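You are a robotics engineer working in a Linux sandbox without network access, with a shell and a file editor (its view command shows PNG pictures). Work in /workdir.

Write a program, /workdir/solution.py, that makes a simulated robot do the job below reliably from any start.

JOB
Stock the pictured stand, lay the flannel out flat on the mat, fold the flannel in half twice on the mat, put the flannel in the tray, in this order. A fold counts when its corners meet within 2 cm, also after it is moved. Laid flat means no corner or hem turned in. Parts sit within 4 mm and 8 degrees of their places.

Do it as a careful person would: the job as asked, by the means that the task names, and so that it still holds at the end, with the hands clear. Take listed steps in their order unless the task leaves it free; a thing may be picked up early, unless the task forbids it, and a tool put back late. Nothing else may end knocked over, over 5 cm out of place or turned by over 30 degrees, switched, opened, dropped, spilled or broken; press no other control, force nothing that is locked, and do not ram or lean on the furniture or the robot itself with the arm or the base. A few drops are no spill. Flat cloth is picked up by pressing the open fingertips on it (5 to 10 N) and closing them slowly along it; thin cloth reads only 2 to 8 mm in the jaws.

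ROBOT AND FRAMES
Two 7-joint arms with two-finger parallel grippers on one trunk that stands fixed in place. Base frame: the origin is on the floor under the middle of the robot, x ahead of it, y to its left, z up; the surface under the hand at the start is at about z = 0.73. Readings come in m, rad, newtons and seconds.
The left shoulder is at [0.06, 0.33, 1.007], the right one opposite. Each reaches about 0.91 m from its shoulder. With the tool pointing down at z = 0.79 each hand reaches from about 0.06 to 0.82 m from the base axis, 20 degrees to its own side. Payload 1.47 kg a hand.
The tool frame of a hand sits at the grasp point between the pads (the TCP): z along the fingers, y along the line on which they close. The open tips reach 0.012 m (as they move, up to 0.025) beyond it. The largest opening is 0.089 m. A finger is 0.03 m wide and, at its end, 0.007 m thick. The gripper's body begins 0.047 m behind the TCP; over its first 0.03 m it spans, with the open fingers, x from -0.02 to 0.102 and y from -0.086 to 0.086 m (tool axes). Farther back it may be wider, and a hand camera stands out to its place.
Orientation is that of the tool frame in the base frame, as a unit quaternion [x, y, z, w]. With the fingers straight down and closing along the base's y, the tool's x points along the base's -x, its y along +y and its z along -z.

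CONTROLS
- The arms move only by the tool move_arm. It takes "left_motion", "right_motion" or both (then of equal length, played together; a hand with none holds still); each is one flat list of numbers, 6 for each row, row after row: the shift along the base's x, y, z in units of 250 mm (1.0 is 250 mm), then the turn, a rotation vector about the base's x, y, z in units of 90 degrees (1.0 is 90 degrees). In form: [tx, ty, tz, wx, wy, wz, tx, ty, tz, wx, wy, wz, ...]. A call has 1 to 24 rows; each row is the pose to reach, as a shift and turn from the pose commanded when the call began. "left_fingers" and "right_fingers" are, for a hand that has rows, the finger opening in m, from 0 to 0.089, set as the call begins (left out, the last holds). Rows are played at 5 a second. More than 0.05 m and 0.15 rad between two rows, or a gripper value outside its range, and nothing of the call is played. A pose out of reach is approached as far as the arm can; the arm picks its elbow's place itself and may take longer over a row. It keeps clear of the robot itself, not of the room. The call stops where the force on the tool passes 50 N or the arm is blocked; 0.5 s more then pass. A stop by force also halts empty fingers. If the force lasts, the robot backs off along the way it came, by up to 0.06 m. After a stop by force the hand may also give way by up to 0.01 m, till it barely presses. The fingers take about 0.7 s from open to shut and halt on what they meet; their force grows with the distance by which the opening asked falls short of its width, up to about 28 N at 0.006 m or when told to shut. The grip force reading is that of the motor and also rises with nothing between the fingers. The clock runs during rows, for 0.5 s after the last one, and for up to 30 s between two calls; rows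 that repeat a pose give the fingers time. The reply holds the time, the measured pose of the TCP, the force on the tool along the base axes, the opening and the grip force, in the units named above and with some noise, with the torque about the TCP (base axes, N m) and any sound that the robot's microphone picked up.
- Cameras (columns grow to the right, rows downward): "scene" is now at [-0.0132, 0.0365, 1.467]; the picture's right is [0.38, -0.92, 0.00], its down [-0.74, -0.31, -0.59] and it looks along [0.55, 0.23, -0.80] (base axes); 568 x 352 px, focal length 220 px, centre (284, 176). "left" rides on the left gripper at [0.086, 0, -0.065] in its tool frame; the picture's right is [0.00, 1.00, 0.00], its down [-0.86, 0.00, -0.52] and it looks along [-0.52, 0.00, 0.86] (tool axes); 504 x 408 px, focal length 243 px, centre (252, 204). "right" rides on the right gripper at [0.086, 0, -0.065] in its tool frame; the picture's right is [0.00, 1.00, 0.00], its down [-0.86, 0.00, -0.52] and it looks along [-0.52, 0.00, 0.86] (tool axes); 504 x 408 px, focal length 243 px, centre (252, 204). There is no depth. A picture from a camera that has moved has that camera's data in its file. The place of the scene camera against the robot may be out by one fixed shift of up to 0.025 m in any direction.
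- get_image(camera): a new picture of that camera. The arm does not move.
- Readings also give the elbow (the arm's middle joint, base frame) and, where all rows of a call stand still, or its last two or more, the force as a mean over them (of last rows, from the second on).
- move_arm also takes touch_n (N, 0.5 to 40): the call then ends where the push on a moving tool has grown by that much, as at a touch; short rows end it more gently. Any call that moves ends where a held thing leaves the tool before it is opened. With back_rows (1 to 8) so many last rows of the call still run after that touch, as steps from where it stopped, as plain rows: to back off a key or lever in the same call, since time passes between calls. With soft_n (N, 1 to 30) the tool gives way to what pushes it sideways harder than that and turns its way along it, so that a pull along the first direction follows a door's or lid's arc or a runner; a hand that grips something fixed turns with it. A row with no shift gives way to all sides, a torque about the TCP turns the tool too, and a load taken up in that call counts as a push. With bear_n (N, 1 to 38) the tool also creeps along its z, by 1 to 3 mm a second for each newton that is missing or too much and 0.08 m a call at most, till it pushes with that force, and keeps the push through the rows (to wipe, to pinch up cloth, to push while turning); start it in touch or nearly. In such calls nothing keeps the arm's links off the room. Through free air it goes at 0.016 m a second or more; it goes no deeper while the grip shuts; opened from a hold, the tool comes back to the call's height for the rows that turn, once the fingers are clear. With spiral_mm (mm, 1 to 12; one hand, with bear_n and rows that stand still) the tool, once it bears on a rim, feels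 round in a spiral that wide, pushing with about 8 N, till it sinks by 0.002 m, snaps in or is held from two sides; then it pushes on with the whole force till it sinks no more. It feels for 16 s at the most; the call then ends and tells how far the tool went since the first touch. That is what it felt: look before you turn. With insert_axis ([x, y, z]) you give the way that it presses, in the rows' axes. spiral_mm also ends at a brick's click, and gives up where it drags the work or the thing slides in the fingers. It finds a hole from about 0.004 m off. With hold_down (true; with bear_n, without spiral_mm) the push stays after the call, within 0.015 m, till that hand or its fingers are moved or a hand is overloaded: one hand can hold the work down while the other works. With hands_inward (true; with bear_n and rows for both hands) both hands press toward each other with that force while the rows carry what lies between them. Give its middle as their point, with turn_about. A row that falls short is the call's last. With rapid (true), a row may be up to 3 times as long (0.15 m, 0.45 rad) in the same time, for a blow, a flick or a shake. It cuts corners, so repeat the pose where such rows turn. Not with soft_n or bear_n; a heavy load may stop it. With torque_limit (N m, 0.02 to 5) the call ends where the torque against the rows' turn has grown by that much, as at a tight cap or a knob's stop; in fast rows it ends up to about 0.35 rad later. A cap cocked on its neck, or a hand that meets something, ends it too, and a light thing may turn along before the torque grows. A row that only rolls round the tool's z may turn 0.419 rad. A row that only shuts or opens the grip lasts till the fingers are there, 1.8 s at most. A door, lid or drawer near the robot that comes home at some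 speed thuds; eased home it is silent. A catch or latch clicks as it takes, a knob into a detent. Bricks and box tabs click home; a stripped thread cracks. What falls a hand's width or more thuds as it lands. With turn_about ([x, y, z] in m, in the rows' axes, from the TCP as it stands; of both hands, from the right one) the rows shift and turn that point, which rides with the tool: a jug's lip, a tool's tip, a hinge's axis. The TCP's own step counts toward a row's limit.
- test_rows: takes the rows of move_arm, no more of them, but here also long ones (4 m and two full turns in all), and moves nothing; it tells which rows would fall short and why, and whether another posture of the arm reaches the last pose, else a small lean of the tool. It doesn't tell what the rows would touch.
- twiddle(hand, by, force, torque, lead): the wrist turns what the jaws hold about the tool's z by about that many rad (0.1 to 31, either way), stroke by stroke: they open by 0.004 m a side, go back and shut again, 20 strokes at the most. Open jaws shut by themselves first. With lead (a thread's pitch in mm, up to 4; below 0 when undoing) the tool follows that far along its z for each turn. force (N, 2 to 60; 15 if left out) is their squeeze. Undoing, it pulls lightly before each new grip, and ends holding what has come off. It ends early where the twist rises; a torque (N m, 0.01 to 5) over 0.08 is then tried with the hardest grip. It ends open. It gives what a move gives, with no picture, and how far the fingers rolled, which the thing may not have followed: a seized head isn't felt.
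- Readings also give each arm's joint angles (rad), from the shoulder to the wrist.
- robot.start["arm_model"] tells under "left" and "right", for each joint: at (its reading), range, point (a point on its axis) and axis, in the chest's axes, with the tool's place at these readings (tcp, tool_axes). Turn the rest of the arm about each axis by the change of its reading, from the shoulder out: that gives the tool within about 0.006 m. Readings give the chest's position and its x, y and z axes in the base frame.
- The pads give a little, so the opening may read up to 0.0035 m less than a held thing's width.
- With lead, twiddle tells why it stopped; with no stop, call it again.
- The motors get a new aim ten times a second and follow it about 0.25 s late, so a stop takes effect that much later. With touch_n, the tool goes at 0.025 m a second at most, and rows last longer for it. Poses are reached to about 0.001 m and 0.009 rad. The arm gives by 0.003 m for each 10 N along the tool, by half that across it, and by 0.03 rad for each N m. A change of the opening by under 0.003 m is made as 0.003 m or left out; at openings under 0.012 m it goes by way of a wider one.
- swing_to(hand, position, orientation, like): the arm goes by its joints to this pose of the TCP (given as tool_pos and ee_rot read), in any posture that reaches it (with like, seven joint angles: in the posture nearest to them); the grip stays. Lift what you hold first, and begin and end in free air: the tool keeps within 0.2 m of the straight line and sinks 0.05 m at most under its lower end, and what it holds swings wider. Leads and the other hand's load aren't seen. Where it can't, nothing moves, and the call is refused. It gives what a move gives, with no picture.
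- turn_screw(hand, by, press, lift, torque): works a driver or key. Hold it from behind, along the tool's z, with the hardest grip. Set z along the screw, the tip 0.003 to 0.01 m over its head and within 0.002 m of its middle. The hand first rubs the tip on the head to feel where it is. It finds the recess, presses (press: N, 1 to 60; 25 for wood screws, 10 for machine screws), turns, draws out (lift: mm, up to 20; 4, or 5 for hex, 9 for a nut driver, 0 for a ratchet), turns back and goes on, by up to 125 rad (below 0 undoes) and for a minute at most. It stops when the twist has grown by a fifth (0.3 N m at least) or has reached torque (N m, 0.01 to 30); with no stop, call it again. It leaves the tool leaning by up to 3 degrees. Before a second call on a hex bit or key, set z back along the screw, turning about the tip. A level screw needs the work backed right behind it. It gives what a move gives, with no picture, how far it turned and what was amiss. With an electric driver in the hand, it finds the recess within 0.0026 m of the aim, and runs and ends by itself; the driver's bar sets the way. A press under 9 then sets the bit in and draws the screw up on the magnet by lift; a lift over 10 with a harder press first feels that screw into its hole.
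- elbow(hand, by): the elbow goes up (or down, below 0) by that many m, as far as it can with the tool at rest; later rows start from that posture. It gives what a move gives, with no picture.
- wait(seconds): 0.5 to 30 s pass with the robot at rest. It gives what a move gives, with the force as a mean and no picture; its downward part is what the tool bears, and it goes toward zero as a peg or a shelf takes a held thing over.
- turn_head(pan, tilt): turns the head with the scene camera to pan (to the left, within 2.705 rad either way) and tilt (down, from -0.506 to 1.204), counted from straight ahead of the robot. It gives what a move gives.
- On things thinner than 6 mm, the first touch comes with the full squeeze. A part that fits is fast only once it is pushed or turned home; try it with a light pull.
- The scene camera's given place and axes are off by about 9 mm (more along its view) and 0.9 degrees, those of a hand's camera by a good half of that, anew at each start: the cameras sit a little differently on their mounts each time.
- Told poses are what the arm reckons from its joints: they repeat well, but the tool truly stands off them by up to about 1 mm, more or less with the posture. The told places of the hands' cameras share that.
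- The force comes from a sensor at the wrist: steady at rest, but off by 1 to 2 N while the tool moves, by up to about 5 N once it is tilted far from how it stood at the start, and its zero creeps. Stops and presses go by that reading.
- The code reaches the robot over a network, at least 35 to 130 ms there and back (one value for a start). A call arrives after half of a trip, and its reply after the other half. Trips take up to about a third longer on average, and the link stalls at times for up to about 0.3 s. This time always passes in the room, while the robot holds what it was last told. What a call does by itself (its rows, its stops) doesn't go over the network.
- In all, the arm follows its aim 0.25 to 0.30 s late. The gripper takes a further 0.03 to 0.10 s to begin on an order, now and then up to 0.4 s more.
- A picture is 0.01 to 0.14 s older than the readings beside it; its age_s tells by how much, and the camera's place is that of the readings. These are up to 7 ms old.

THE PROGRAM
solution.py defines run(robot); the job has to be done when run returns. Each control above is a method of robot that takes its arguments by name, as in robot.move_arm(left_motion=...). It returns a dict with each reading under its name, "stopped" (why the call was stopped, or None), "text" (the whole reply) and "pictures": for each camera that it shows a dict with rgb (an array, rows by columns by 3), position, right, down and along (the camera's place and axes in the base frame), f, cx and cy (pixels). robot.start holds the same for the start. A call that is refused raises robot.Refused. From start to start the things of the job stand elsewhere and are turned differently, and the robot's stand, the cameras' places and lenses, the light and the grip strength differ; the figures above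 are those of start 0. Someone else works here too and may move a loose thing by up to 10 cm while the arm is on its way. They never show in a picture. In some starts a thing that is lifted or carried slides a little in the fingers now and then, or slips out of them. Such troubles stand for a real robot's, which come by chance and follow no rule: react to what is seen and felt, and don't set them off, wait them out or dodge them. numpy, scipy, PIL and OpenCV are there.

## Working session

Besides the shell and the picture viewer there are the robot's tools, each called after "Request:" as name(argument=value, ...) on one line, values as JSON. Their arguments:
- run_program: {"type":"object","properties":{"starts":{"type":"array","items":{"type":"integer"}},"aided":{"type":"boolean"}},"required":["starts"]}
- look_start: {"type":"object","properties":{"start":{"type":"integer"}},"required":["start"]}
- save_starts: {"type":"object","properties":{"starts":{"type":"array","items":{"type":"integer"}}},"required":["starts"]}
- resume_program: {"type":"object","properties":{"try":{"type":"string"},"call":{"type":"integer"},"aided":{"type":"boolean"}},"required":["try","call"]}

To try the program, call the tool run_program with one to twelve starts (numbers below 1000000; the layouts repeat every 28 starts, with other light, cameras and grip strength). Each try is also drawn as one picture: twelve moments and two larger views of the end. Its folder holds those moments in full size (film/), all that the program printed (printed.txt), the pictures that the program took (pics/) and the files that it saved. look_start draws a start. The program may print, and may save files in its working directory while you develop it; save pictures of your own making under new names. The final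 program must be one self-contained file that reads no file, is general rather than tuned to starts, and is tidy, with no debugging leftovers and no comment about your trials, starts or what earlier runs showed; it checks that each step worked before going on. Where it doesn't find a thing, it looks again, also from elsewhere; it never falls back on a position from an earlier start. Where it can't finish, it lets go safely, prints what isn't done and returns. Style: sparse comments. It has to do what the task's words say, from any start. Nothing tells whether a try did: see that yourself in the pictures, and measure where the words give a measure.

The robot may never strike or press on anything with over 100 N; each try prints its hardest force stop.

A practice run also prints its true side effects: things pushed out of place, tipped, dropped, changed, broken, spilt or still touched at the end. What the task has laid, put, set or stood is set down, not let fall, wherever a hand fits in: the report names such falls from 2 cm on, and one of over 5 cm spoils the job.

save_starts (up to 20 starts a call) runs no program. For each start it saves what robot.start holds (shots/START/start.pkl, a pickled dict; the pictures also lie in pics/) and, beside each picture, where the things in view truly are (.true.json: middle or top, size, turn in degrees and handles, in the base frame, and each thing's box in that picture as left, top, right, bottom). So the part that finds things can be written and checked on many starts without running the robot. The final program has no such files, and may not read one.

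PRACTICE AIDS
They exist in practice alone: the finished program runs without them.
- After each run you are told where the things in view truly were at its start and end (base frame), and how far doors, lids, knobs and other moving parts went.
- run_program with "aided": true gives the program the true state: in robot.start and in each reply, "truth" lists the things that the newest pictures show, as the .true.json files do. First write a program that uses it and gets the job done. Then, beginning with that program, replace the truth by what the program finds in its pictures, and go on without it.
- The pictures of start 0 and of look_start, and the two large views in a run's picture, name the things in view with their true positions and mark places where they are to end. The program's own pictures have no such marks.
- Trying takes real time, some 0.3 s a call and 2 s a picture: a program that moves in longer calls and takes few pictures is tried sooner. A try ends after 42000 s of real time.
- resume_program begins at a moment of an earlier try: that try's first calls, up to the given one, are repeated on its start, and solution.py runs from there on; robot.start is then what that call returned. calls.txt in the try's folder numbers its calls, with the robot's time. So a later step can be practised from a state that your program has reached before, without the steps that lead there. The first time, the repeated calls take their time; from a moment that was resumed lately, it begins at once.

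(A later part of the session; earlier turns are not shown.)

```bash
cd /workdir; cat src/50_cloth.py
```

```text
# ---------------------------------------------------------------- handling the flannel

# depth: how far in from a hem or crease the cloth is held. overlap: how far in from its side. gap, gathered: the openings
# between which the pressed fingers gather a ridge. drift: how far the hand moves inward meanwhile, so that the outer finger
# sweeps an edge up. tilt: sets both fingertips down. press: the push. rise: how far the hand lifts off before it shuts.
# top: the cloth's height.
Bite = namedtuple("Bite", "depth overlap gap gathered drift tilt press rise top")
HEM = Bite(0.034, 0.012, 0.044, 0.012, 0.016, 0.02, 6, 0, 0.002)
SHEET = Bite(0.018, 0.012, 0.048, 0.022, 0, 0, 6, 0.006, 0.002)
CREASE = Bite(0.018, 0.01, 0.052, 0.026, 0, 0, 8, 0.0075, 0.004)
LAYERS = Bite(0.045, 0.017, 0.05, 0.01, 0, 0, 0, 0, 0.004)
PACKET = Bite(0.036, 0.012, 0.048, 0.012, 0.018, 0.04, 7, 0, 0.007)
STOWED = PACKET._replace(gap=0.042, drift=0.015)
LEANS = sorted(grid(np.linspace(-0.7, 0.7, 15), np.linspace(-0.4, 0.4, 9)), key=lambda lean: lean ** 2 @ [1, 3])
Stop = namedtuple("Stop", "place height yaw")
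Spot = namedtuple("Spot", "middle way run_up")
Step = namedtuple("Step", "do worked repeatable height top name")


class Pinch(namedtuple("Pinch", "hand mark offset inset yaw inward bite cost")):
    """A pinch beside a mark, which is a point of the flannel's outline."""

    @staticmethod
    def across(hand, mark, along, inward, bite, flip, inset=0.0):
        offset = inward * (bite.depth - bite.gap / 2) * (bite.drift > 0) + along * (bite.overlap + inset)
        yaw = wrap(angle_of(along) + flip, azimuth(hand, mark + offset) - PI)
        return Pinch(hand, mark, offset, inset, yaw, inward, bite, 1.0 * (flip != 0) + 20 * inset)

    @property
    def held(self):
        return self.mark + self.offset + self.inward * self.bite.drift

    def with_bite(self, **changes):
        return self._replace(bite=self.bite._replace(**changes))

    def pose(self, z):
        return Pose.by_point(vec(self.mark + self.offset, z), self.yaw, self.inward * self.bite.tilt)


def abreast(middle, facing, span):
    """The places of the two hands side by side."""
    return {hand: middle + side * span / 2 * left_of(heading(facing)) for hand, side in zip(HANDS, (1, -1))}


def trailing(length, run_up, floor=0.0):
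    """How far short of their last place, and how high, the hands pass as they lay down cloth that hangs by length.
    The lower hem touches down at a glancing angle, so that it is dragged out straight and not turned under."""
    return [(length + run_up, length + 0.04), (length + run_up, length + 0.006), (length - 0.025, length - 0.019),
            (0.03, floor + 0.035), (0.012, floor + 0.016), (0, floor + 0.008)]


class Hands:
    """Pinches, carries and lets go of cloth."""

    def __init__(self, bench):
        self.bench, self.rig = bench, bench.rig
        self.holding, self.missed, self.touched = {}, [], False

    # ---- planning

    def lack(self, hand, pose, gap):
        """By how much reach and room fall short at a pose, in m."""
        elbow_room = norm((pose.point([0, 0, -0.25]) - SHOULDER[hand])[:2]) - 0.225
        slacks = [reach_slack(hand, pose) - 0.012, elbow_room, 0.08 * (wrist_slack(hand, pose) - 0.28),
                  3 * self.bench.hand_room(pose, gap, 0, floor=TABLE - 0.005)]
        return -sum(min(0, slack) for slack in slacks)

    def strain(self, pinch):
        """How awkward a pinch is: more so over the board's edge or where one has missed, impossible over the tray's rim."""
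        pose, partner = pinch.pose(self.bench.support(pinch.held) + 0.005), other_hand(pinch.hand)
        swept = pose.point(grid((-0.017, 0, 0.017), np.linspace(-1, 1, 9) * (pinch.bite.gap / 2 + 0.009), [tip_reach(0)]))
        tray, board, lack = self.bench[TRAY].inset(swept), self.bench[BOARD].inset(swept), self.lack(pinch.hand, pose, pinch.bite.gap)
        if lack > 0.008 or tray.min() < 0.004 and tray.max() > 0 or partner in self.holding and apart(pose, self.rig.aim[partner]) < 0.008:
            return np.inf
        misses = sum(norm(pinch.held - other.held) < 0.03 and abs(wrap(pinch.yaw - other.yaw, 0, PI)) < 0.3 for other in self.missed)
        return pinch.cost + 0.6 * misses + 100 * lack + 2 * (board.min() < 0 < board.max())

    def posture(self, hand, stop, way):
        """The most upright pose for a stop, leaning along the way rather than aside, with its cost."""
        best = (np.inf, None)
        for ahead, aside in LEANS:
            cost = ahead ** 2 + 3 * aside ** 2
            if cost > best[0]:
                break
            height = TABLE + stop.height + 0.017 * (abs(ahead) + abs(aside))
            pose = Pose.by_point(vec(stop.place, height), stop.yaw, ahead * way + aside * left_of(way))
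            best = min(best, (cost + 200 * self.lack(hand, pose, 0.028), pose), key=lambda option: option[0])
        crossed = max(0, -stop.place[1] * np.sign(SHOULDER[hand][1]) - 0.3)
        return best[0] + 8 * crossed, best[1]

    def routes(self, stops, way):
        """The hands' poses for their stops, and how awkward they are at the worst."""
        postures = {hand: [self.posture(hand, stop, way) for stop in stops[hand]] for hand in stops}
        routes = {hand: [pose for _, pose in postures[hand]] for hand in stops}
        crowding = max(max(0, 0.012 - apart(a, b)) for a, b in zip(*routes.values())) if len(routes) > 1 else 0
        return routes, sum(max(cost for cost, _ in postures[hand]) for hand in stops) + 1000 * crowding

    def best_pair(self, options, stops_of, way, limit):
        """The easiest pair of pinches, of each hand's options, with which the stops can be reached; with its cost."""
        rated = [[(self.strain(pinch), pinch) for pinch in options[hand]] for hand in HANDS]
        best = (limit, None)
        for (first, left), (second, right) in sorted(itertools.product(*rated), key=lambda pair: pair[0][0] + pair[1][0])[:12]:
            if first + second >= best[0]:
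                break
            pair = {"left": left, "right": right}
            best = min(best, (first + second + self.routes(stops_of(pair), way)[1], pair), key=lambda option: option[0])
        return best

    # ---- handling

    def holds(self):
        """Whether each hand that had cloth still has it."""
        kept = {hand: pinch for hand, pinch in self.holding.items() if self.rig.gap(hand) > 0.001}
        whole, self.holding = len(kept) == len(self.holding), kept
        return whole

    def tips(self, hand):
        return self.rig.pose(hand).point([0, 0, tip_reach(0)])

    def hover(self, pinch):
        arrived = self.bench.travel(pinch.hand, pinch.pose(self.bench.support(pinch.held) + 0.06), fingers=pinch.bite.gap)
        if arrived:
            self.rig.raise_elbow(pinch.hand)
        else:
            self.missed.append(pinch)
        return arrived

    def press(self, pinches):
        """Sets the open fingertips on the cloth. Returns whether they bear on it."""
        rig, force, self.touched = self.rig, max(pinch.bite.press for pinch in pinches), True
        rig.move({pinch.hand: [pinch.pose(self.bench.support(pinch.held) + pinch.bite.top + 0.003)] for pinch in pinches}, step=0.012, rest=1)
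        return self.bear([pinch.hand for pinch in pinches], force)

    def bear(self, hands, force):
        return any(self.rig.stay(hands, 7, bear_n=force) and all(self.rig.force(hand)[2] > 0.4 * force for hand in hands) for _ in range(3))

    def tilt_down(self, pinch):
        """Tilts a hand that presses on a heap of cloth till its outer finger touches the ground beside it."""
        rig, hand, gap = self.rig, pinch.hand, pinch.bite.gap
        for _ in range(2):
            ends = rig.pose(hand).point(grid([0], (-gap / 2 - 0.003, gap / 2 + 0.003), [tip_reach(gap)]))
            aloft = ends[:, 2].min() - self.bench.support(pinch.held)
            dbg("  aloft", hand, round(aloft * 1000, 1))
            if aloft > 0.001:
                pinch = pinch.with_bite(tilt=pinch.bite.tilt + min(0.15, (aloft + 0.0005) / (gap + 0.006)))
                rig.go(hand, pinch.pose(self.tips(hand)[2]), rest=1)
                self.bear([hand], pinch.bite.press)
            else:
                break

    def close(self, pinches, bearing):
        """Closes the pressed fingers step by step and lifts a little. Returns whether each hand has caught cloth."""
        rig, bite, hands = self.rig, pinches[0].bite, [pinch.hand for pinch in pinches]
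        steps = max(1, round((bite.gap - bite.gathered) / 0.008))
        for opening in np.linspace(bite.gap, bite.gathered, steps + 1)[1:]:
            if bearing:
                rig.move({pinch.hand: [rig.aim[pinch.hand].moved(vec(pinch.inward * bite.drift / steps, 0))] for pinch in pinches},
                         fingers=opening, bear_n=bite.press)
                bearing = not rig.now["stopped"]
        if bearing:
            if bite.rise:
                rig.move({hand: [rig.aim[hand].moved(bite.rise * UP)] for hand in hands}, rest=1)
            rig.stay(hands, 1, fingers=0)
            dbg("  shut", [rig.gap(hand) for hand in hands])
            dbg_look(self, "shut", hands)
        rig.move({pinch.hand: [Pose.by_point(self.tips(pinch.hand) + 0.02 * UP, pinch.yaw)] for pinch in pinches}, step=0.008, rest=1)
        dbg("pinch", bearing, hands, [rig.gap(hand) for hand in hands])
        self.holding.update((pinch.hand, pinch) for pinch in pinches if bearing and 0.0015 <= rig.gap(pinch.hand) < 0.016)
        empty = [pinch for pinch in pinches if pinch.hand not in self.holding]
        self.missed += empty
        if empty:
            rig.stay([pinch.hand for pinch in empty], 3, fingers=bite.gap)
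        return not empty

    def take_tip(self, pinch):
        """Goes over a tip of the flannel, follows it if it has shifted and pinches it. Returns whether the hand holds it."""
        for _ in range(4):
            if self.strain(pinch) == np.inf or not self.hover(pinch):
                break
            into = unit(pinch.held - pinch.mark)
            near = Outline(self.rig.look(pinch.hand), pinch.mark, 0.24, self.bench.support(pinch.held) - TABLE + pinch.bite.top)
            tip = near.tip_near(pinch.mark, into)
            dbg("near", pinch.hand, None if tip is None else (tip - pinch.mark) * 1000, corner_truth(pinch.mark if tip is None else tip))
            if tip is not None and self.strain(pinch._replace(mark=tip)) < np.inf:
                pinch = pinch._replace(mark=tip)
            if near.covers(pinch.mark + pinch.offset):
                bearing = self.press([pinch])
                if bearing and pinch.bite.drift and not near.covers(pinch.mark + pinch.offset - pinch.inward * pinch.bite.gap / 2):
                    self.tilt_down(pinch)
                if self.close([pinch], bearing):
                    return True
                pinch = pinch._replace(offset=pinch.offset + 0.007 * into)
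            elif near.found:
                pinch = pinch._replace(mark=near.outermost(pinch.mark, -into))
            else:
                break
        self.missed.append(pinch)
        return False

    def take_together(self, pinches):
        """Pinches with the hovering hands at once. Returns whether each has a full ridge of cloth; one that jams the jaws loses its inner layers."""
        return self.close(pinches, self.press(pinches)) and all(0.0018 < self.rig.gap(pinch.hand) < 0.0095 for pinch in pinches)

    def take_layers(self, crease, hems):
        """Pinches two layers at their open hems. Lifting their crease raises a ridge in both; nearly shut fingers run down it to the hems."""
        rig, hand, along = self.rig, hems.hand, unit(hems.held - crease.held)

        def astride(distance, height, lean):
            return Pose.by_point(vec(crease.held + distance * along, TABLE + height), hems.yaw, -lean * along)

        def raised(lean):
            return Pose.by_point(vec(crease.held, TABLE + 0.058), crease.yaw, lean * along)

        rig.go(hand, astride(0.08, 0.085, 0.5), fingers=hems.bite.gap)
        rig.go(crease.hand, raised(0.15), step=0.008, rest=1)
        dbg_look(self, "lift", [hand])
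        rig.go(hand, astride(0.056, 0.055, 0.5), astride(0.048, 0.032, 0.5), step=0.01, rest=1)
        rig.stay(hand, 3, fingers=hems.bite.gathered)
        rig.move({hand: [astride(norm(hems.held - crease.held) - 0.011, 0.01, 0.26)], crease.hand: [raised(0)]}, step=0.008, rest=2)
        rig.stay(hand, 1, fingers=0)
        dbg_look(self, "shut", [hand])
        dbg("pinch", True, [hand], [rig.gap(hand)])
        self.holding[hand] = hems
        return self.holds() and 0.0032 < rig.gap(hand) < 0.009

    def take_both(self, pair, outline):
        """Pinches with both hands, if the flannel still lies as outlined. Returns whether both hold it."""
        self.bench.park("left")
        if not (self.hover(pair["right"]) and self.hover(pair["left"]) and outline.unmoved([self.rig.look(hand) for hand in HANDS])):
            return False
        if pair["right"].bite is LAYERS:
            return self.take_together([pair["left"]]) and self.take_layers(pair["left"], pair["right"])
        return self.take_together(list(pair.values()))

    def carry(self, stops, way, step, rest=0, **options):
        """Takes the held cloth through stops. Returns whether all went well."""
        done = self.rig.move(self.routes(stops, way)[0], step=step, rest=rest, **options)
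        if not done and self.rig.bumped():
            self.bench.bumps += 1
        return self.holds() and (done or "touch_n" in options)

    def near_tray(self, places):
        return self.bench[TRAY].inset(np.array(places)).max() > -0.07

    def drag(self, hand, stop, way):
        """Draws held cloth along the table, or well above the tray's rim where that is near."""
        start = stop._replace(place=self.tips(hand)[:2], yaw=self.rig.aim[hand].yaw)
        stops = [end._replace(height=0.06) for end in (start, stop)] if self.near_tray([start.place, stop.place]) else [stop]
        return self.carry({hand: stops}, way, 0.018, rest=1)

    def release(self, way, sweep=0.0):
        """Opens the hands and lifts them; with a sweep, the rear fingers first stroke the pinched hem flat."""
        rig, hands = self.rig, sorted(self.holding)
        ends = {hand: Stop(self.tips(hand)[:2], self.tips(hand)[2] - TABLE, rig.aim[hand].yaw) for hand in hands}
        middle = np.mean([end.place for end in ends.values()], 0)
        rig.stay(hands, 2, fingers=0.028)
        self.holding = {}
        strokes = [([(0.005, 0), (0.5 * sweep, -0.004), (sweep, -0.004)], 0.006)] if sweep else []
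        for path, step in strokes + [([(sweep + 0.004, 0.012), (sweep + 0.012, 0.05)], 0.014)]:
            self.carry({hand: [Stop(end.place + way * ahead + 0.16 * min(ahead, sweep) * unit(end.place - middle), end.height + up, end.yaw)
                               for ahead, up in path] for hand, end in ends.items()}, way, step, rest=1)
< truncated lines 263-392 >
..., HANDS[::-1])):
            turn = abs(wrap(angle_of(spot.way) - PI / 2 - angle_of(a.p - b.p if first == "left" else b.p - a.p)))
            cost += 0.3 * turn
            if cost < best[0] and turn < 1.9:
                options = {first: list(self.pinches(first, a, 1)), second: list(self.pinches(second, b, -1))}
                strain, pair = self.best_pair(options, stops_of, -spot.way, best[0] - cost)
                if pair:
                    best = (cost + strain, [pair[first], pair[second]][::1 if a.angle < b.angle else -1], joins(self.laid_edge, a, b))
        dbg("choose %.2f" % best[0], best[1] and [(p.hand, p.mark, round(p.yaw, 2), p.bite.drift > 0, corner_truth(p.mark)) for p in best[1]])
        self.repeats = (self.repeats + 1) * best[2]
        return best[1]

    def take_hem(self, first, second):
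        """Pinches one tip, draws it aside if the other hand needs the room, and pinches the other."""
        self.bench.park(second.hand)
        if not self.take_tip(first):
            return False
        away = unit(first.mark - second.mark)
        for shift in np.arange(0, 0.13, 0.02):
            stop = Stop(self.holding[first.hand].held + away * shift, 0.02 + 0.012 * (shift > 0), first.yaw)
            pose = self.posture(first.hand, stop, away)[1]
            if min(apart(pose, second.pose(TABLE + up)) for up in (0, 0.06)) > 0.025:
                break
        if shift > 0 and not self.drag(first.hand, stop, away):
            return False
        return self.take_tip(second) and len(self.holding) == 2

    def lay(self, pair, spot):
        """Lifts the held hem, draws it taut and lays the flannel on the spot."""
        way, widest = -spot.way, SIDE + 0.008 - sum(HEM.overlap + pinch.inset for pinch in pair.values())
        span = min(norm(self.tips("left") - self.tips("right")), widest - 0.015)
        while span < 0.25 and self.routes(self.lifting(pair, spot, span), way)[1] > 2:
            span += 0.02
        if not self.carry(self.lifting(pair, spot, span), way, 0.035, rest=2):
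            return
        if not self.carry({hand: stops[:1] for hand, stops in self.laying(pair, spot, widest).items()}, way, 0.003, touch_n=4):
            return
        dbg("stretched", span, norm(self.tips("left") - self.tips("right")), self.rig.gap("left"), self.rig.gap("right"))
        laying = self.laying(pair, spot, norm(self.tips("left") - self.tips("right")) - 0.005)
        if not self.carry({hand: stops[:3] for hand, stops in laying.items()}, way, 0.025, rest=3):
            return
        dbg_look(self, "hang")
        if self.carry({hand: stops[3:] for hand, stops in laying.items()}, way, 0.026, rest=2):
            self.place, self.laid_edge, self.missed = spot.middle, [self.tips(hand)[:2] + 0.02 * spot.way for hand in HANDS], []
            self.release(spot.way, HEM.depth + 0.026)

    def draw(self, outline):
        """Draws a tip of the flannel out, and toward the place where both hands reach well."""
        shift, mat, options = (self.HANDY + self.bench[MAT].p[:2]) / 2 - outline.middle, self.bench[MAT].p[:2], []
        for tip, hand, side in itertools.product(outline.tips, HANDS, (1, -1)):
            outward = unit(tip.p - outline.middle)
            goal = np.clip(tip.p + shift + 0.05 * outward, mat - 0.17, mat + 0.17)
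            for pinch in self.pinches(hand, tip, side):
                stop = Stop(goal, 0.03, wrap(pinch.yaw, azimuth(hand, goal) - PI))
                if abs(stop.yaw - pinch.yaw) < 1:
                    options.append((self.strain(pinch) + tip.angle - 15 * outward @ (goal - tip.p), pinch, stop))
        options = [(cost + self.posture(pinch.hand, stop, pinch.inward)[0], pinch, stop)
                   for cost, pinch, stop in sorted(options, key=lambda option: option[0])[:12] if cost < np.inf]
        if not options:
            raise Trouble("the flannel lies where no hand can pinch it")
        _, pinch, stop = min(options, key=lambda option: option[0])
        dbg("draw", pinch.hand, pinch.mark, stop.place, corner_truth(pinch.mark))
        self.bench.park(other_hand(pinch.hand))
        if self.take_tip(pinch) and self.drag(pinch.hand, stop, pinch.inward):
            self.place = (outline.middle + stop.place) / 2

    def smooth(self, corner, way):
        """Strokes a corner outward with the shut fingertips, just clear of the cloth, so that it unrolls."""
        options, floor = [], self.bench.support(corner - 0.02 * way) - TABLE
        for hand, flip in itertools.product(HANDS, (-PI / 2, PI / 2)):
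            yaw = wrap(angle_of(way) + flip, azimuth(hand, corner) - PI)
            route, cost = self.routes({hand: [Stop(corner + way * ahead, floor + up, yaw)
                                              for ahead, up in ((-0.06, 0.04), (-0.055, 0.005), (-0.035, 0.003), (0.002, 0.003), (0.006, 0.04))]}, way)
            options.append((cost + 0.05 * abs(yaw + PI / 2) + 0.5 * norm(corner - SHOULDER[hand][:2]), hand, route[hand]))
        cost, hand, route = min(options, key=lambda option: option[0])
        dbg("stroke", hand, round(cost, 2), corner_truth(corner))
        self.bench.park(other_hand(hand))
        if cost < 4 and self.bench.travel(hand, route[0], fingers=0):
            self.rig.go(hand, route[1], step=0.012, rest=1)
            self.rig.go(hand, *route[2:], step=0.008, rest=1)

    def peel(self, outline, spot):
        """Lifts only the top of a packet, near its open far side, so that it falls open. Returns whether the hands took it."""
        along = unit(outline.box[2] - outline.box[3])
        options = {hand: [Pinch.across(hand, mark - 0.04 * left_of(along), side * along, -left_of(along), SHEET, flip) for flip in (0, PI)]
                   for hand, mark, side in zip(HANDS, outline.box[:1:-1], (1, -1))}
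        pair = self.best_pair(options, lambda pair: self.laying(pair, spot, SIDE / 2), -spot.way, 8)[1]
        dbg("peel", pair and [(p.mark, round(p.yaw, 2)) for p in pair.values()])
        if pair and self.take_both(pair, outline):
            self.lay(pair, spot)
        return self.touched

    def spread(self, outline):
        """One step toward a flat flannel: rolled corners are smoothed, a hem is taken and laid afresh or, if none can be, a tip is drawn out."""
        rolled, self.rolled, self.smoothed = self.rolled, [], bool(self.rolled)
        for corner in rolled:
            self.smooth(corner, unit(corner - outline.middle))
        if rolled:
            return True
        if self.in_tray(outline) and self.is_loose_packet(outline) and (self.even_out(outline) or self.touched):
            return False
        spot = self.spot(PI, SIDE, SIDE, 0.08)
        dbg("spot", spot.middle - self.bench[MAT].p[:2], spot)
        self.peeled = self.laid_edge and not self.peeled and outline.is_folded(SIDE / 2, SIDE / 2, 0.035) and self.peel(outline, spot)
        if self.peeled:
            return True
        pinches = self.choose(outline, spot)
        if pinches is None:
            self.draw(outline)
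        elif self.take_hem(*pinches):
            self.lay({pinch.hand: pinch for pinch in pinches}, spot)
        return True

    def is_flat(self, outline):
        """Whether it lies open and square on the mat, with the corner that will end up on top not curled up. Notes corners to smooth."""
        uneven, blunt = outline.unevenness(), outline.bluntness()
        if uneven > 0.022 or self.bench[MAT].inset(outline.corners).min() < -0.012:
            return False
        curl = outline.curl(outline.corners[2], self.bench.view_of("left", outline.corners[2], 0.13, -1.0, 1.0))
        dbg("curl %.1f shear %.1f" % (1000 * curl, 1000 * outline.shear()), corner_truth(outline.corners[2]), (1000 * blunt).round())
        if not self.smoothed:
            self.rolled = list(outline.frame[(blunt > 0.0065) | (curl > vec(1, 1, 0.0085, 1))])
        if self.rolled or max(uneven - 0.011, blunt.max() - 0.0095) > self.leeway:
            return False
        self.doubts = 0 if max(curl, 0.8 * outline.shear()) < 0.0065 + 0.002 * self.doubts else self.doubts + 1
        return self.doubts == 0

    # ---- folding and stowing

    def moving(self, pair, spot):
        """The stops that lift the flannel by a crease till it hangs, and trail it down on a spot."""
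        left, right = (pair[hand].held for hand in HANDS)
        turn, span, stops = wrap(angle_of(spot.way) + PI / 2 - angle_of(left - right), 0, PI), 0.99 * norm(left - right), {}
        aside = left_of(spot.way) * (sum(pinch.offset for pinch in pair.values()) @ turned(-turn).apply(vec(left_of(spot.way), 0))[:2]) / 2
        floor = self.bench.support(spot.middle) - TABLE + pair["left"].bite.top / 2
        for hand, pinch in pair.items():
            length = SIDE / 2 - pinch.bite.depth + pinch.bite.drift
            end = spot.middle + spot.way * (length - SIDE / 4) + aside
            path = [((left + right) / 2, length + 0.04, 0)] + [(end - spot.way * short, up, turn) for short, up in trailing(length, spot.run_up, floor)]
            stops[hand] = [Stop(abreast(place, angle_of(left - right) - PI / 2 + twist, span)[hand], up, pinch.yaw + twist) for place, up, twist in path]
        return stops

    def take_up(self, outline, marks, bites, spot):
        """Lifts the flannel by the line between two marks and brings it to where it starts to trail. Returns whether it did."""
        along = unit(marks[1] - marks[0])
        options = {hand: [Pinch.across(hand, mark, side * along, left_of(along), bite, flip, inset)
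                          for flip, inset in grid((0, PI), (0, 0.017, 0.034, 0.05) if bite is SHEET else [0])]
                   for hand, mark, bite, side in zip(HANDS, marks, bites, (1, -1))}
        cost, pair = self.best_pair(options, lambda pair: self.moving(pair, spot), spot.way, 12)
        dbg("plan", round(cost, 2), spot, pair and [(p.mark, round(p.yaw, 2)) for p in pair.values()])
        if not (pair and self.take_both(pair, outline)):
            return False
        self.place = spot.middle
        return self.carry({hand: stops[:2] for hand, stops in self.moving(pair, spot).items()}, spot.way, 0.022, rest=1)

    def take_packet(self, outline, spot):
        return self.take_up(outline, outline.crease_ends(), [STOWED if self.in_tray(outline) else PACKET] * 2, spot)

    def lay_down(self, spot):
        """Trails the hanging flannel onto a spot. Returns whether both hands brought it there."""
        dbg_look(self, "high")
        stops = self.moving(self.holding, spot)
        if not (self.carry({hand: stops[hand][1:3] for hand in HANDS}, spot.way, 0.02, rest=2)
                and self.carry({hand: stops[hand][3:] for hand in HANDS}, spot.way, 0.024, rest=1)):
            return False
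        dbg_look(self, "down")
        self.place, self.laid_edge = spot.middle, [self.tips(hand)[:2] + 0.02 * spot.way for hand in HANDS]
        self.release(spot.way)
        return True

    def first_fold(self, outline):
        """Lifts the flannel by its middle so that its halves hang together, and lays it down as a strip with the crease on the left."""
        spot = self.spot(PI / 2, SIDE / 2, SIDE, 0.11)
        return self.take_up(outline, outline.midline(2), (SHEET, SHEET), spot) and self.lay_down(spot)

    def second_fold(self, outline):
        """Folds the strip in the same way, to a packet with the new crease toward the robot."""
        spot = self.spot(PI, SIDE / 2, SIDE / 2, 0.11)
        return self.take_up(outline, outline.midline(3), (CREASE, LAYERS), spot) and self.lay_down(spot)

    def even_out(self, outline):
        """Hangs the packet from its crease and lays it down again, which draws the slack out of its layers."""
        spot = self.spot(PI, SIDE / 2, SIDE / 2, 0.11)
        return self.take_packet(outline, spot) and self.lay_down(spot)

    def stow(self, outline):
        """Carries the packet by its crease and draws it into the tray over the far rim."""
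        def spot_in(tray):
            return Spot(tray.p[:2], -heading(tray_heading(tray)), 0.08)

        tray = Clearer(self.bench).find_tray()
        if not self.take_packet(outline, spot_in(tray)):
            return False
        seen = find_level(TRAY, [self.rig.look(hand) for hand in HANDS], tray.p, np.arange(0, PI / 2, 0.04))
        dbg("tray from above", seen.score, against_truth(seen))
        if seen.score > 0.3 and 0.008 < norm(seen.p - tray.p) < 0.13:
            tray = self.bench.note(seen)
        return self.lay_down(spot_in(tray))

    def is_strip(self, outline):
        return outline.is_folded(SIDE / 2, SIDE, self.leeway)

    def is_packet(self, outline):
        return outline.is_folded(SIDE / 2, SIDE / 2, self.leeway)

    @staticmethod
    def is_loose_packet(outline):
        return outline.is_folded(SIDE / 2, SIDE / 2, 0.022)

    def is_stowed(self, outline):
        tray = fit(self.bench[TRAY], [outline.view], (8, 6, 4, 3, 2), LEVEL)
        dbg("tray at last", tray.score, against_truth(tray), tray.inset(outline.points).min())
        inside = tray.score > 0.3 and tray.inset(outline.points).min() > 0.003
        return inside and outline.is_folded(SIDE / 2, SIDE / 2, self.leeway + 0.001)

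    def run(self):
        """Does one step at a time and looks. A step that fails is repeated if it can be; else the flannel is laid out afresh."""
        def untouched_sheet(outline):
            return not self.touched and outline.unevenness() < 0.016

        def untouched_strip(outline):
            return not self.touched and outline.is_folded(SIDE / 2, SIDE, self.leeway + 0.004)

        steps = [Step(self.spread, self.is_flat, None, 0.42, HEM.top, "lay the flannel out flat"),
                 Step(self.first_fold, self.is_strip, untouched_sheet, 0.35, CREASE.top, "fold the flannel once"),
                 Step(self.second_fold, self.is_loose_packet, untouched_strip, 0.28, PACKET.top, "fold the flannel again"),
                 Step(self.even_out, self.is_packet, self.is_loose_packet, 0.28, PACKET.top, "bring the flannel's corners together"),
                 Step(self.stow, self.is_stowed, self.is_loose_packet, 0.3, PACKET.top, "put the flannel in the tray")]
        self.bench.lowest = TABLE + 0.13
        Clearer(self.bench).run()
        done, stalls, outline = 0, 0, self.look()
        for count in range(self.MOST_STEPS):
            step, self.touched, self.leeway = steps[done], False, 0.0003 * max(0, count - 8)
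            finished = step.do(outline)
            self.let_go()
            outline = self.look(step.height, step.top)
            if finished and step.worked(outline):
                done, stalls = done + 1, 0
            elif done and stalls < 2 and step.repeatable(outline):
                stalls += 1
            else:
                done = 0
            dbg("STEP", step.name, "->", done, "t=%.0f" % self.rig.now["t"])
            if done == len(steps):
                return
        raise Trouble("it could not " + steps[done].name)
```

```bash
cd /workdir; sed -n 255,395p src/50_cloth.py
```

```text
        ends = {hand: Stop(self.tips(hand)[:2], self.tips(hand)[2] - TABLE, rig.aim[hand].yaw) for hand in hands}
        middle = np.mean([end.place for end in ends.values()], 0)
        rig.stay(hands, 2, fingers=0.028)
        self.holding = {}
        strokes = [([(0.005, 0), (0.5 * sweep, -0.004), (sweep, -0.004)], 0.006)] if sweep else []
        for path, step in strokes + [([(sweep + 0.004, 0.012), (sweep + 0.012, 0.05)], 0.014)]:
            self.carry({hand: [Stop(end.place + way * ahead + 0.16 * min(ahead, sweep) * unit(end.place - middle), end.height + up, end.yaw)
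                               for ahead, up in path] for hand, end in ends.items()}, way, step, rest=1)

    def let_go(self):
        """Sets down whatever cloth the hands still hold; what hangs from them is trailed over the mat toward the robot."""
        self.holds()
        for hand in set(HANDS) - set(self.holding):
            if self.holding:
                self.rig.go(hand, self.rig.aim[hand].moved(0.03 * UP), fingers=0.03)
                self.bench.park(hand)
        if self.holding:
            pinches, mat, tips = dict(self.holding), self.bench[MAT].p, {hand: self.tips(hand) for hand in self.holding}
            middle = np.mean(list(tips.values()), 0)
            way, up = -unit(sum(pinch.inward for pinch in pinches.values())), middle[2] - TABLE
            end, path = vec(max(middle[0], mat[0] - 0.2), middle[1]), []
            if up > 0.08:
                way, end = vec(-1, 0), vec(mat[0] - 0.13, np.clip(middle[1], mat[1] - 0.05, mat[1] + 0.03))
                path.append((min(up, 0.3) - 0.02, up))
            places = {hand: tip[:2] + end - middle[:2] for hand, tip in tips.items()}
            cramped = self.near_tray(list(places.values()))
            path.append((0, 0.028 if cramped else self.bench.support(end) - TABLE + 0.012))
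            self.carry({hand: [Stop(place - short * way, height, self.rig.aim[hand].yaw) for short, height in path]
                        for hand, place in places.items()}, way, 0.025, rest=1)
            self.holding = pinches
            self.release(way, 0.03 * (not cramped and all(pinch.bite.top < PACKET.top for pinch in pinches.values())))


class Folder(Hands):
    """Spreads the flannel, folds it twice and lays it in the tray."""
    HANDY = vec(0.38, 0.16)
    MOST_STEPS = 28

    def __init__(self, bench):
        super().__init__(bench)
        self.place, self.laid_edge = bench[MAT].p[:2], []
        self.repeats, self.doubts, self.leeway = 0, 0, 0.0
        self.rolled, self.smoothed, self.peeled = [], False, False

    def look(self, height=0.42, top=HEM.top):
        """The outline from above; where it is cut off or missing, the hand looks again from elsewhere."""
        bench, place, found = self.bench, self.place, []
        hand = "left" if place[1] > 0.03 else "right"
        bench.park(other_hand(hand))
        bench.unwind(hand)
        for attempt, shift in enumerate([(0, 0), (0, 0), (0.05, -0.15), (-0.1, 0.15), (0.1, 0.1), (-0.1, -0.1)]):
            view = bench.view_of(hand, place, height + 0.02 * min(attempt, 3), -PI / 2, 0.12)
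            outline = Outline(view, place, 0.9, bench.support(place) - TABLE + top)
            found += [outline] * bool(outline.found)
            if outline.whole and (norm(outline.middle - place) < 0.07 or attempt > 0):
                break
            place, height = outline.middle if outline.found else bench[MAT].p[:2] + shift, 0.42
            if outline.found and not outline.whole:
                place = place + 0.025 * (attempt + 1) * unit(outline.points[~outline.seen].mean(0) - place)
        if not found:
            raise Trouble("the flannel was not found")
        outline = found[-1] if found[-1].whole else max(found, key=lambda outline: outline.area)
        self.place = outline.middle
        dbg("outline %.3f uneven %.1f" % (outline.area / SIDE ** 2, 1000 * outline.unevenness()), outline.size, cloth_truth(), "fill %.3f" % (outline.area / outline.size.prod()), outline.whole)
        return outline

    def in_tray(self, outline):
        return self.bench[TRAY].inset(outline.middle)[0] > 0

    def spot(self, toward, length, width, run_up):
        """A handy place on the mat for a rectangle that is laid along a heading, clear of other things and with room for the run-up."""
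        bench, options = self.bench, []
        rim = np.array([vec(place * [length, width] / 2, 0.008) for place in grid(*[np.linspace(-1, 1, 11)] * 2) if np.abs(place).max() > 0.99])
        touchdown = grid([-length / 2 - run_up], np.linspace(-width, width, 11) / 2, [0])
        leeway = MAT.size[:2] / 2 - turned(toward).apply(rim).max(0)[:2]
        for x, y, turn in grid(np.linspace(-leeway[0], leeway[0], 17), np.linspace(-leeway[1], leeway[1], 23), (-0.1, -0.05, 0, 0.05, 0.1)):
            middle = bench[MAT].p + [x, y, 0]
            points, line = (turned(toward + turn).apply(part) + middle for part in (rim, touchdown))
            rooms = vec(bench[MAT].inset(points).min() + 0.006, -bench[TRAY].inset(points).max() - 0.02, 0.003 - bench[BOARD].inset(points).max(),
                        bench[STAND].distance(points).min(), bench[LEAFLET].distance(points).min() - 0.04)
            short = max(0, bench[TRAY].inset(line).max() + 0.005, bench[LEAFLET].inset(line).max() + 0.005)
            far_right = points[np.argmax(points @ [1, -1, 0])]
            stretch = rises(norm((far_right - SHOULDER["right"])[:2]), 0.685, 0.703) * (length == SIDE)
            handiness = 2 * np.abs(middle[:2] - self.HANDY).sum() + 0.5 * (abs(turn) + stretch) + 10 * max(0, middle[1] - 0.3)
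            options.append((np.exp(-rooms / 0.012).sum() + handiness + 6 * short, Spot(middle[:2], heading(toward + turn), max(0.03, run_up - short))))
        return min(options, key=lambda option: option[0])[1]

    # ---- laying it out flat

    @staticmethod
    def pinches(hand, tip, side):
        """Ways of pinching a tip: a flat one across the hem that leaves it on that side, a rolled one across its point."""
        rolled = 1 - rises(tip.angle, 0.9, 1.3)
        for (twist, inset), flip in itertools.product(((0, 0), (0.4, 0), (-0.4, 0), (0.8, 0), (1.2, 0), (0, 0.009), (0, 0.022)), (0, PI)):
            along = heading(angle_of(tip.ways[side]) + side * (rolled * tip.angle / 2 + twist))
            flat = Pinch.across(hand, tip.p, along, side * left_of(along), HEM, flip, inset)
            share = max(rolled, rises(twist, 0.2, 0.8))
            offset = (1 - share) * flat.offset + share * 0.022 * unit(tip.ways[1] + tip.ways[-1])
            cost = 0.1 * (flip != 0) + 1.2 * abs(twist) + 45 * inset
            yield flat._replace(offset=offset, cost=cost).with_bite(drift=HEM.drift * (share < 0.5))

    @staticmethod
    def laying(pair, spot, span):
        """The stops that trail the hanging flannel onto the mat, from its far side toward the robot."""
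        facing, length = angle_of(-spot.way), SIDE - HEM.depth
        turn = wrap(facing + PI / 2 - angle_of(pair["left"].mark - pair["right"].mark))
        path = [(length - 0.07, length + 0.04)] + trailing(length, spot.run_up)
        middle = spot.middle + left_of(spot.way) * (pair["left"].inset - pair["right"].inset) / 2
        return {hand: [Stop(abreast(middle - (short + SIDE / 2 - length) * spot.way, facing, span)[hand], up,
                            wrap(facing + PI / 2, pinch.yaw + turn, PI)) for short, up in path] for hand, pinch in pair.items()}

    def lifting(self, pair, spot, span):
        """The stops that lift the held hem from where the hands are and turn it across the spot."""
        tips, stops = {hand: self.tips(hand)[:2] for hand in HANDS}, {hand: [] for hand in HANDS}
        across, middle = tips["left"] - tips["right"], (tips["left"] + tips["right"]) / 2
        top = {hand: laying[0] for hand, laying in self.laying(pair, spot, span).items()}
        goal, turn = (top["left"].place + top["right"].place) / 2, wrap(angle_of(spot.way) - PI / 2 - angle_of(across))
        for share, rise in ((0, 0.2), (0.15, 0.45), (0.4, 0.7), (0.7, 0.9), (1, 1)):
            places = abreast(middle + share * (goal - middle), angle_of(-spot.way) - (1 - share) * turn, span + (1 - rise) * (norm(across) - span))
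            for hand in HANDS:
                stops[hand].append(Stop(places[hand], top[hand].height * rise, pair[hand].yaw + share * (top[hand].yaw - pair[hand].yaw)))
        return stops

    def choose(self, outline, spot):
        """The best pinches at the two ends of a hem, in the order in which to make them; None if no hem can be taken."""
        def stops_of(pair):
            return {hand: stops[2::4] for hand, stops in self.laying(pair, spot, SIDE - 2 * HEM.overlap).items()}

        def joins(ends, *tips):
            return all(any(norm(tip.p - end) < 0.045 for end in ends) for tip in tips)

        # Taking the edge just laid again only helps a flannel that is nearly open; an open one gains by being turned over.
        again = np.interp(outline.area / SIDE ** 2, (0.84, 0.88, 0.94, 0.97), (3, -1, -1, 2.5)) + 1.5 * self.repeats
        loose = outline.open_side()
        hems = sorted(((cost + again * joins(self.laid_edge, a, b) - 3 * joins(loose, a, b), a, b) for cost, a, b in outline.hems()),
                      key=lambda hem: hem[0])
        best = (hems[0][0] + 4 if hems else 0, None, False)
        for (cost, a, b), (first, second) in itertools.product(hems, (HANDS, HANDS[::-1])):
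            turn = abs(wrap(angle_of(spot.way) - PI / 2 - angle_of(a.p - b.p if first == "left" else b.p - a.p)))
            cost += 0.3 * turn
            if cost < best[0] and turn < 1.9:
```

```bash
cd /workdir; cat dev/nest.py dev/exp_c7.py; cat src/90_main.py; cat dev/build.sh
```

```text
def gaps(tag, rig, base):
    """Per-layer draw-in against the strip's corners."""
    def call(): rig.look('right')
    call.__code__ = call.__code__.replace(co_name='dbg' + tag)
    call()
    c = np.array(TRUTH['flannel']['own_corners']); o = base['order']; e = np.round((c - base['c'])[o] * 1000).astype(int)
    i = e[:, 0] * [-1, -1, 1, 1]
    text = '%s in%d/%d dy%d/%d g%.1f' % (tag, (i[0] + i[3]) / 2, (i[1] + i[2]) / 2, (e[0, 1] + e[3, 1]) / 2, (e[1, 1] + e[2, 1]) / 2, 1000 * rig.gap('right'))
    print(text, i, e[:, 1], 'top', TRUTH['flannel']['top_z'], 'F', rig.force('right'), rig.force('left'))
    return text
class Ridge:
    def __init__(s, f, crease, hems, base):
        s.f, s.rig, s.crease, s.hems, s.base = f, f.rig, crease, hems, base
        s.along = unit(hems.held - crease.held); s.span = norm(hems.held - crease.held); s.said = []
    def R(s, distance, height, lean): return Pose.by_point(vec(s.crease.held + distance * s.along, TABLE + height), s.hems.yaw, -lean * s.along)
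    def L(s, height, lean, back=0.0): return Pose.by_point(vec(s.crease.held - back * s.along, TABLE + height), s.crease.yaw, lean * s.along)
    def note(s, tag): s.said.append(gaps(tag, s.rig, s.base))
    def both(s, right, left, **o): return s.rig.move({'right': [right], 'left': [left]}, **{'step': 0.008, 'rest': 2, **o})
    def enter(s, H, gap=0.01):
        rig = s.rig
        rig.go('right', s.R(0.08, H + 0.027, 0.5), fingers=0.05)
        rig.go('left', s.L(H, 0.15), step=0.008, rest=1); s.note('lift')
        rig.go('right', s.R(0.056, H - 0.003, 0.5), s.R(0.048, H - 0.026, 0.5), step=0.01, rest=1)
        rig.stay('right', 3, fingers=gap)
    def shut(s, tag='shut'):
        s.rig.stay('right', 1, fingers=0); s.note(tag)

_run = run
CAP = {'t': 800}
class Capped(Spy):
    def __getattr__(s, name):
        if s.last['t'] > CAP['t']: raise Trouble('time cap')
        return Spy.__getattr__(s, name)
_survey = Bench.survey
def _told(bench):
    _survey(bench)
    print(errors(bench), '\nwall', bench.wall - bench[MAT].p[1], bench.rig.mount)
Bench.survey = _told
Stocker.run = Stocker.steady_stand

def true_state():
    t = TRUTH.get('flannel'); c = np.array(t['own_corners'])
    worst = 1000 * max(norm(a - b) for a in c for b in c)
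    pairs = sorted(1000 * norm(c[i] - c[j]) for i in range(4) for j in range(i))[:2]
    return t, c, worst, pairs
LINE, BASE = [], {}
def dbg(*a):
    print(*a)
    if a[0] == 'pinch': LINE.append('g' + ','.join('%.1f' % (1000 * g) for g in a[3]))
    elif str(a[0]).startswith('choose'): LINE.append(a[0][7:10])
    elif str(a[0]).startswith('curl'): LINE.append(a[0].replace(' ', '') + a[1].replace(' ', '') + 'b%d' % a[2].max())
    elif a[0] == 'STEP':
        t, c, worst, pairs = true_state()
        builtins.print(a[1], ' '.join(LINE), 'o%.2f' % t['lies_open'], 'A%.0f' % worst if worst < 90 else 'P%.0f,%.0f' % tuple(pairs) if pairs[1] < 60 else '',
                       'z' + ','.join('%d' % round(1000 * (z - .73)) for z in c[:, 2]), '>%d' % a[3], a[4], flush=True)
        LINE.clear()

VARIANTS = {'Q1': (0.058, 0.024, 0.016, 0.26, 0.011, 0), 'Q2': (0.075, 0.033, 0.02, 0.3, 0.013, 0), 'Q3': (0.09, 0.042, 0.024, 0.35, 0.016, 0), 'Q4': (0.058, 0.02, 0.014, 0.26, 0.011, -0.25)}
def _layers(self, crease, hems):
    name = sorted(VARIANTS)[(START // 28 + START % 28) % len(VARIANTS)]
    H, z, push, lean, short, pitch = VARIANTS[name]
    r = Ridge(self, crease, hems, BASE); r.enter(H)
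    r.both(r.R(r.span - short, z, lean), r.L(H, pitch / 2)); r.note('slid')
    r.both(r.R(r.span - short, z - push, lean), r.L(H - push, pitch), step=0.005); r.note('low')
    r.shut(); LINE.append(name + ' ' + r.said[1] + ' ' + r.said[3])
    self.holding['right'] = hems
    return self.holds() and 0.0032 < self.rig.gap('right') < 0.009
Folder.take_layers = _layers
LAYERS = LAYERS._replace(depth=0.026)
_look = dbg_look
def dbg_look(folder, tag, hands=None):
    _look(folder, tag, hands)
    if tag in ('high', 'down') and 'order' in BASE and true_state()[2] < 90:
        e = np.round((true_state()[1][BASE['order']] - folder.tips('right')) * 1000).astype(int)
        LINE.append('hang%s' % (-e[:, 2]).tolist() if tag == 'high' else 'dx%s dy%s' % (e[:, 0].tolist(), e[:, 1].tolist()))
def extra_views(self, o):
    self.bench.park('left')
    for v in ((0.13, -4.4, 0.9), (0.16, -3.6, 0.3)): self.bench.view_of('right', o.box[2], *v)
    self.bench.park('right')
def _frun(self):
    def untouched_sheet(outline): return not self.touched and outline.unevenness() < 0.016
    def untouched_strip(outline): return not self.touched and outline.is_folded(SIDE / 2, SIDE, self.leeway + 0.004)
    def flat(o):
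        self.smoothed = True
        c = true_state()[1]; BASE['order'] = [int(np.argmax(c @ w)) for w in ([1, -1, 0], [1, 1, 0], [-1, 1, 0], [-1, -1, 0])]
        return self.is_flat(o)
    def strip(o):
        print('verdict strip', self.is_strip(o)); BASE['c'] = true_state()[1]
        return true_state()[3][1] <= 26 and true_state()[2] > 300 and o.is_folded(SIDE / 2, SIDE, 0.01)
    def packet(o):
        LINE.append('v%d%d' % (self.is_packet(o), self.is_loose_packet(o))); extra_views(self, o); return true_state()[2] < 45
    def stowed(o):
        LINE.append('v%d' % self.is_stowed(o)); extra_views(self, o); return True
    steps = [Step(self.spread, flat, None, 0.42, HEM.top, "flat"),
             Step(self.first_fold, strip, untouched_sheet, 0.35, CREASE.top, "fold1"),
             Step(self.second_fold, packet, untouched_strip, 0.28, PACKET.top, "fold2"),
             Step(self.stow, stowed, lambda o: true_state()[2] < 45, 0.3, PACKET.top, "stow")]
    self.bench.lowest = TABLE + 0.13
    Clearer(self.bench).run()
    done, stalls, outline = 0, 0, self.look()
    for count in range(99):
        was, step, self.touched, self.leeway = done, steps[done], False, 0.0003 * max(0, min(count, 12) - 8)
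        finished = step.do(outline)
        self.let_go()
        outline = self.look(step.height, step.top)
        if finished and step.worked(outline): done, stalls = done + 1, 0
        elif done and stalls < 2 and step.repeatable(outline): stalls += 1
        else: done = 0
        dbg("STEP", step.name, "->", done, "t=%.0f" % self.rig.now["t"])
        if done == len(steps) or was >= 2 and done == 0: return
Folder.run = _frun
def run(robot):
    spy = Capped(robot)
    _run(spy)
    builtins.print('end t=%.0f' % spy.last['t'])

# ---------------------------------------------------------------- the job

def run(robot):
    bench = Bench(Rig(robot))
    try:
        bench.survey()
    except Exception as trouble:
        print(f"Neither the stand nor the flannel is done: {trouble}.")
        return
    for worker, undone in ((Stocker(bench), "The stand is not fully stocked"), (Folder(bench), "The flannel is not folded and in the tray")):
        try:
            worker.run()
        except Exception as trouble:
            print(f"{undone}: {trouble}.")
            dbg(__import__("traceback").format_exc()[-900:])
            bench.bumps = 0
            with contextlib.suppress(Trouble, robot.Refused):
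                worker.let_go()
    with contextlib.suppress(Trouble, robot.Refused):
        for hand in HANDS:
            bench.park(hand)
#!/bin/bash
# build.sh -> final program (dbg lines stripped);  build.sh exp.py -> dev program
cd /workdir
if [ -z "$1" ]; then cat src/*.py | grep -vE '^\s*dbg(_look)?\(' > solution.py; else cat src/*.py dev/devtools.py "$@" > solution.py; fi
python3 -c "import ast;ast.parse(open('solution.py').read())"
```

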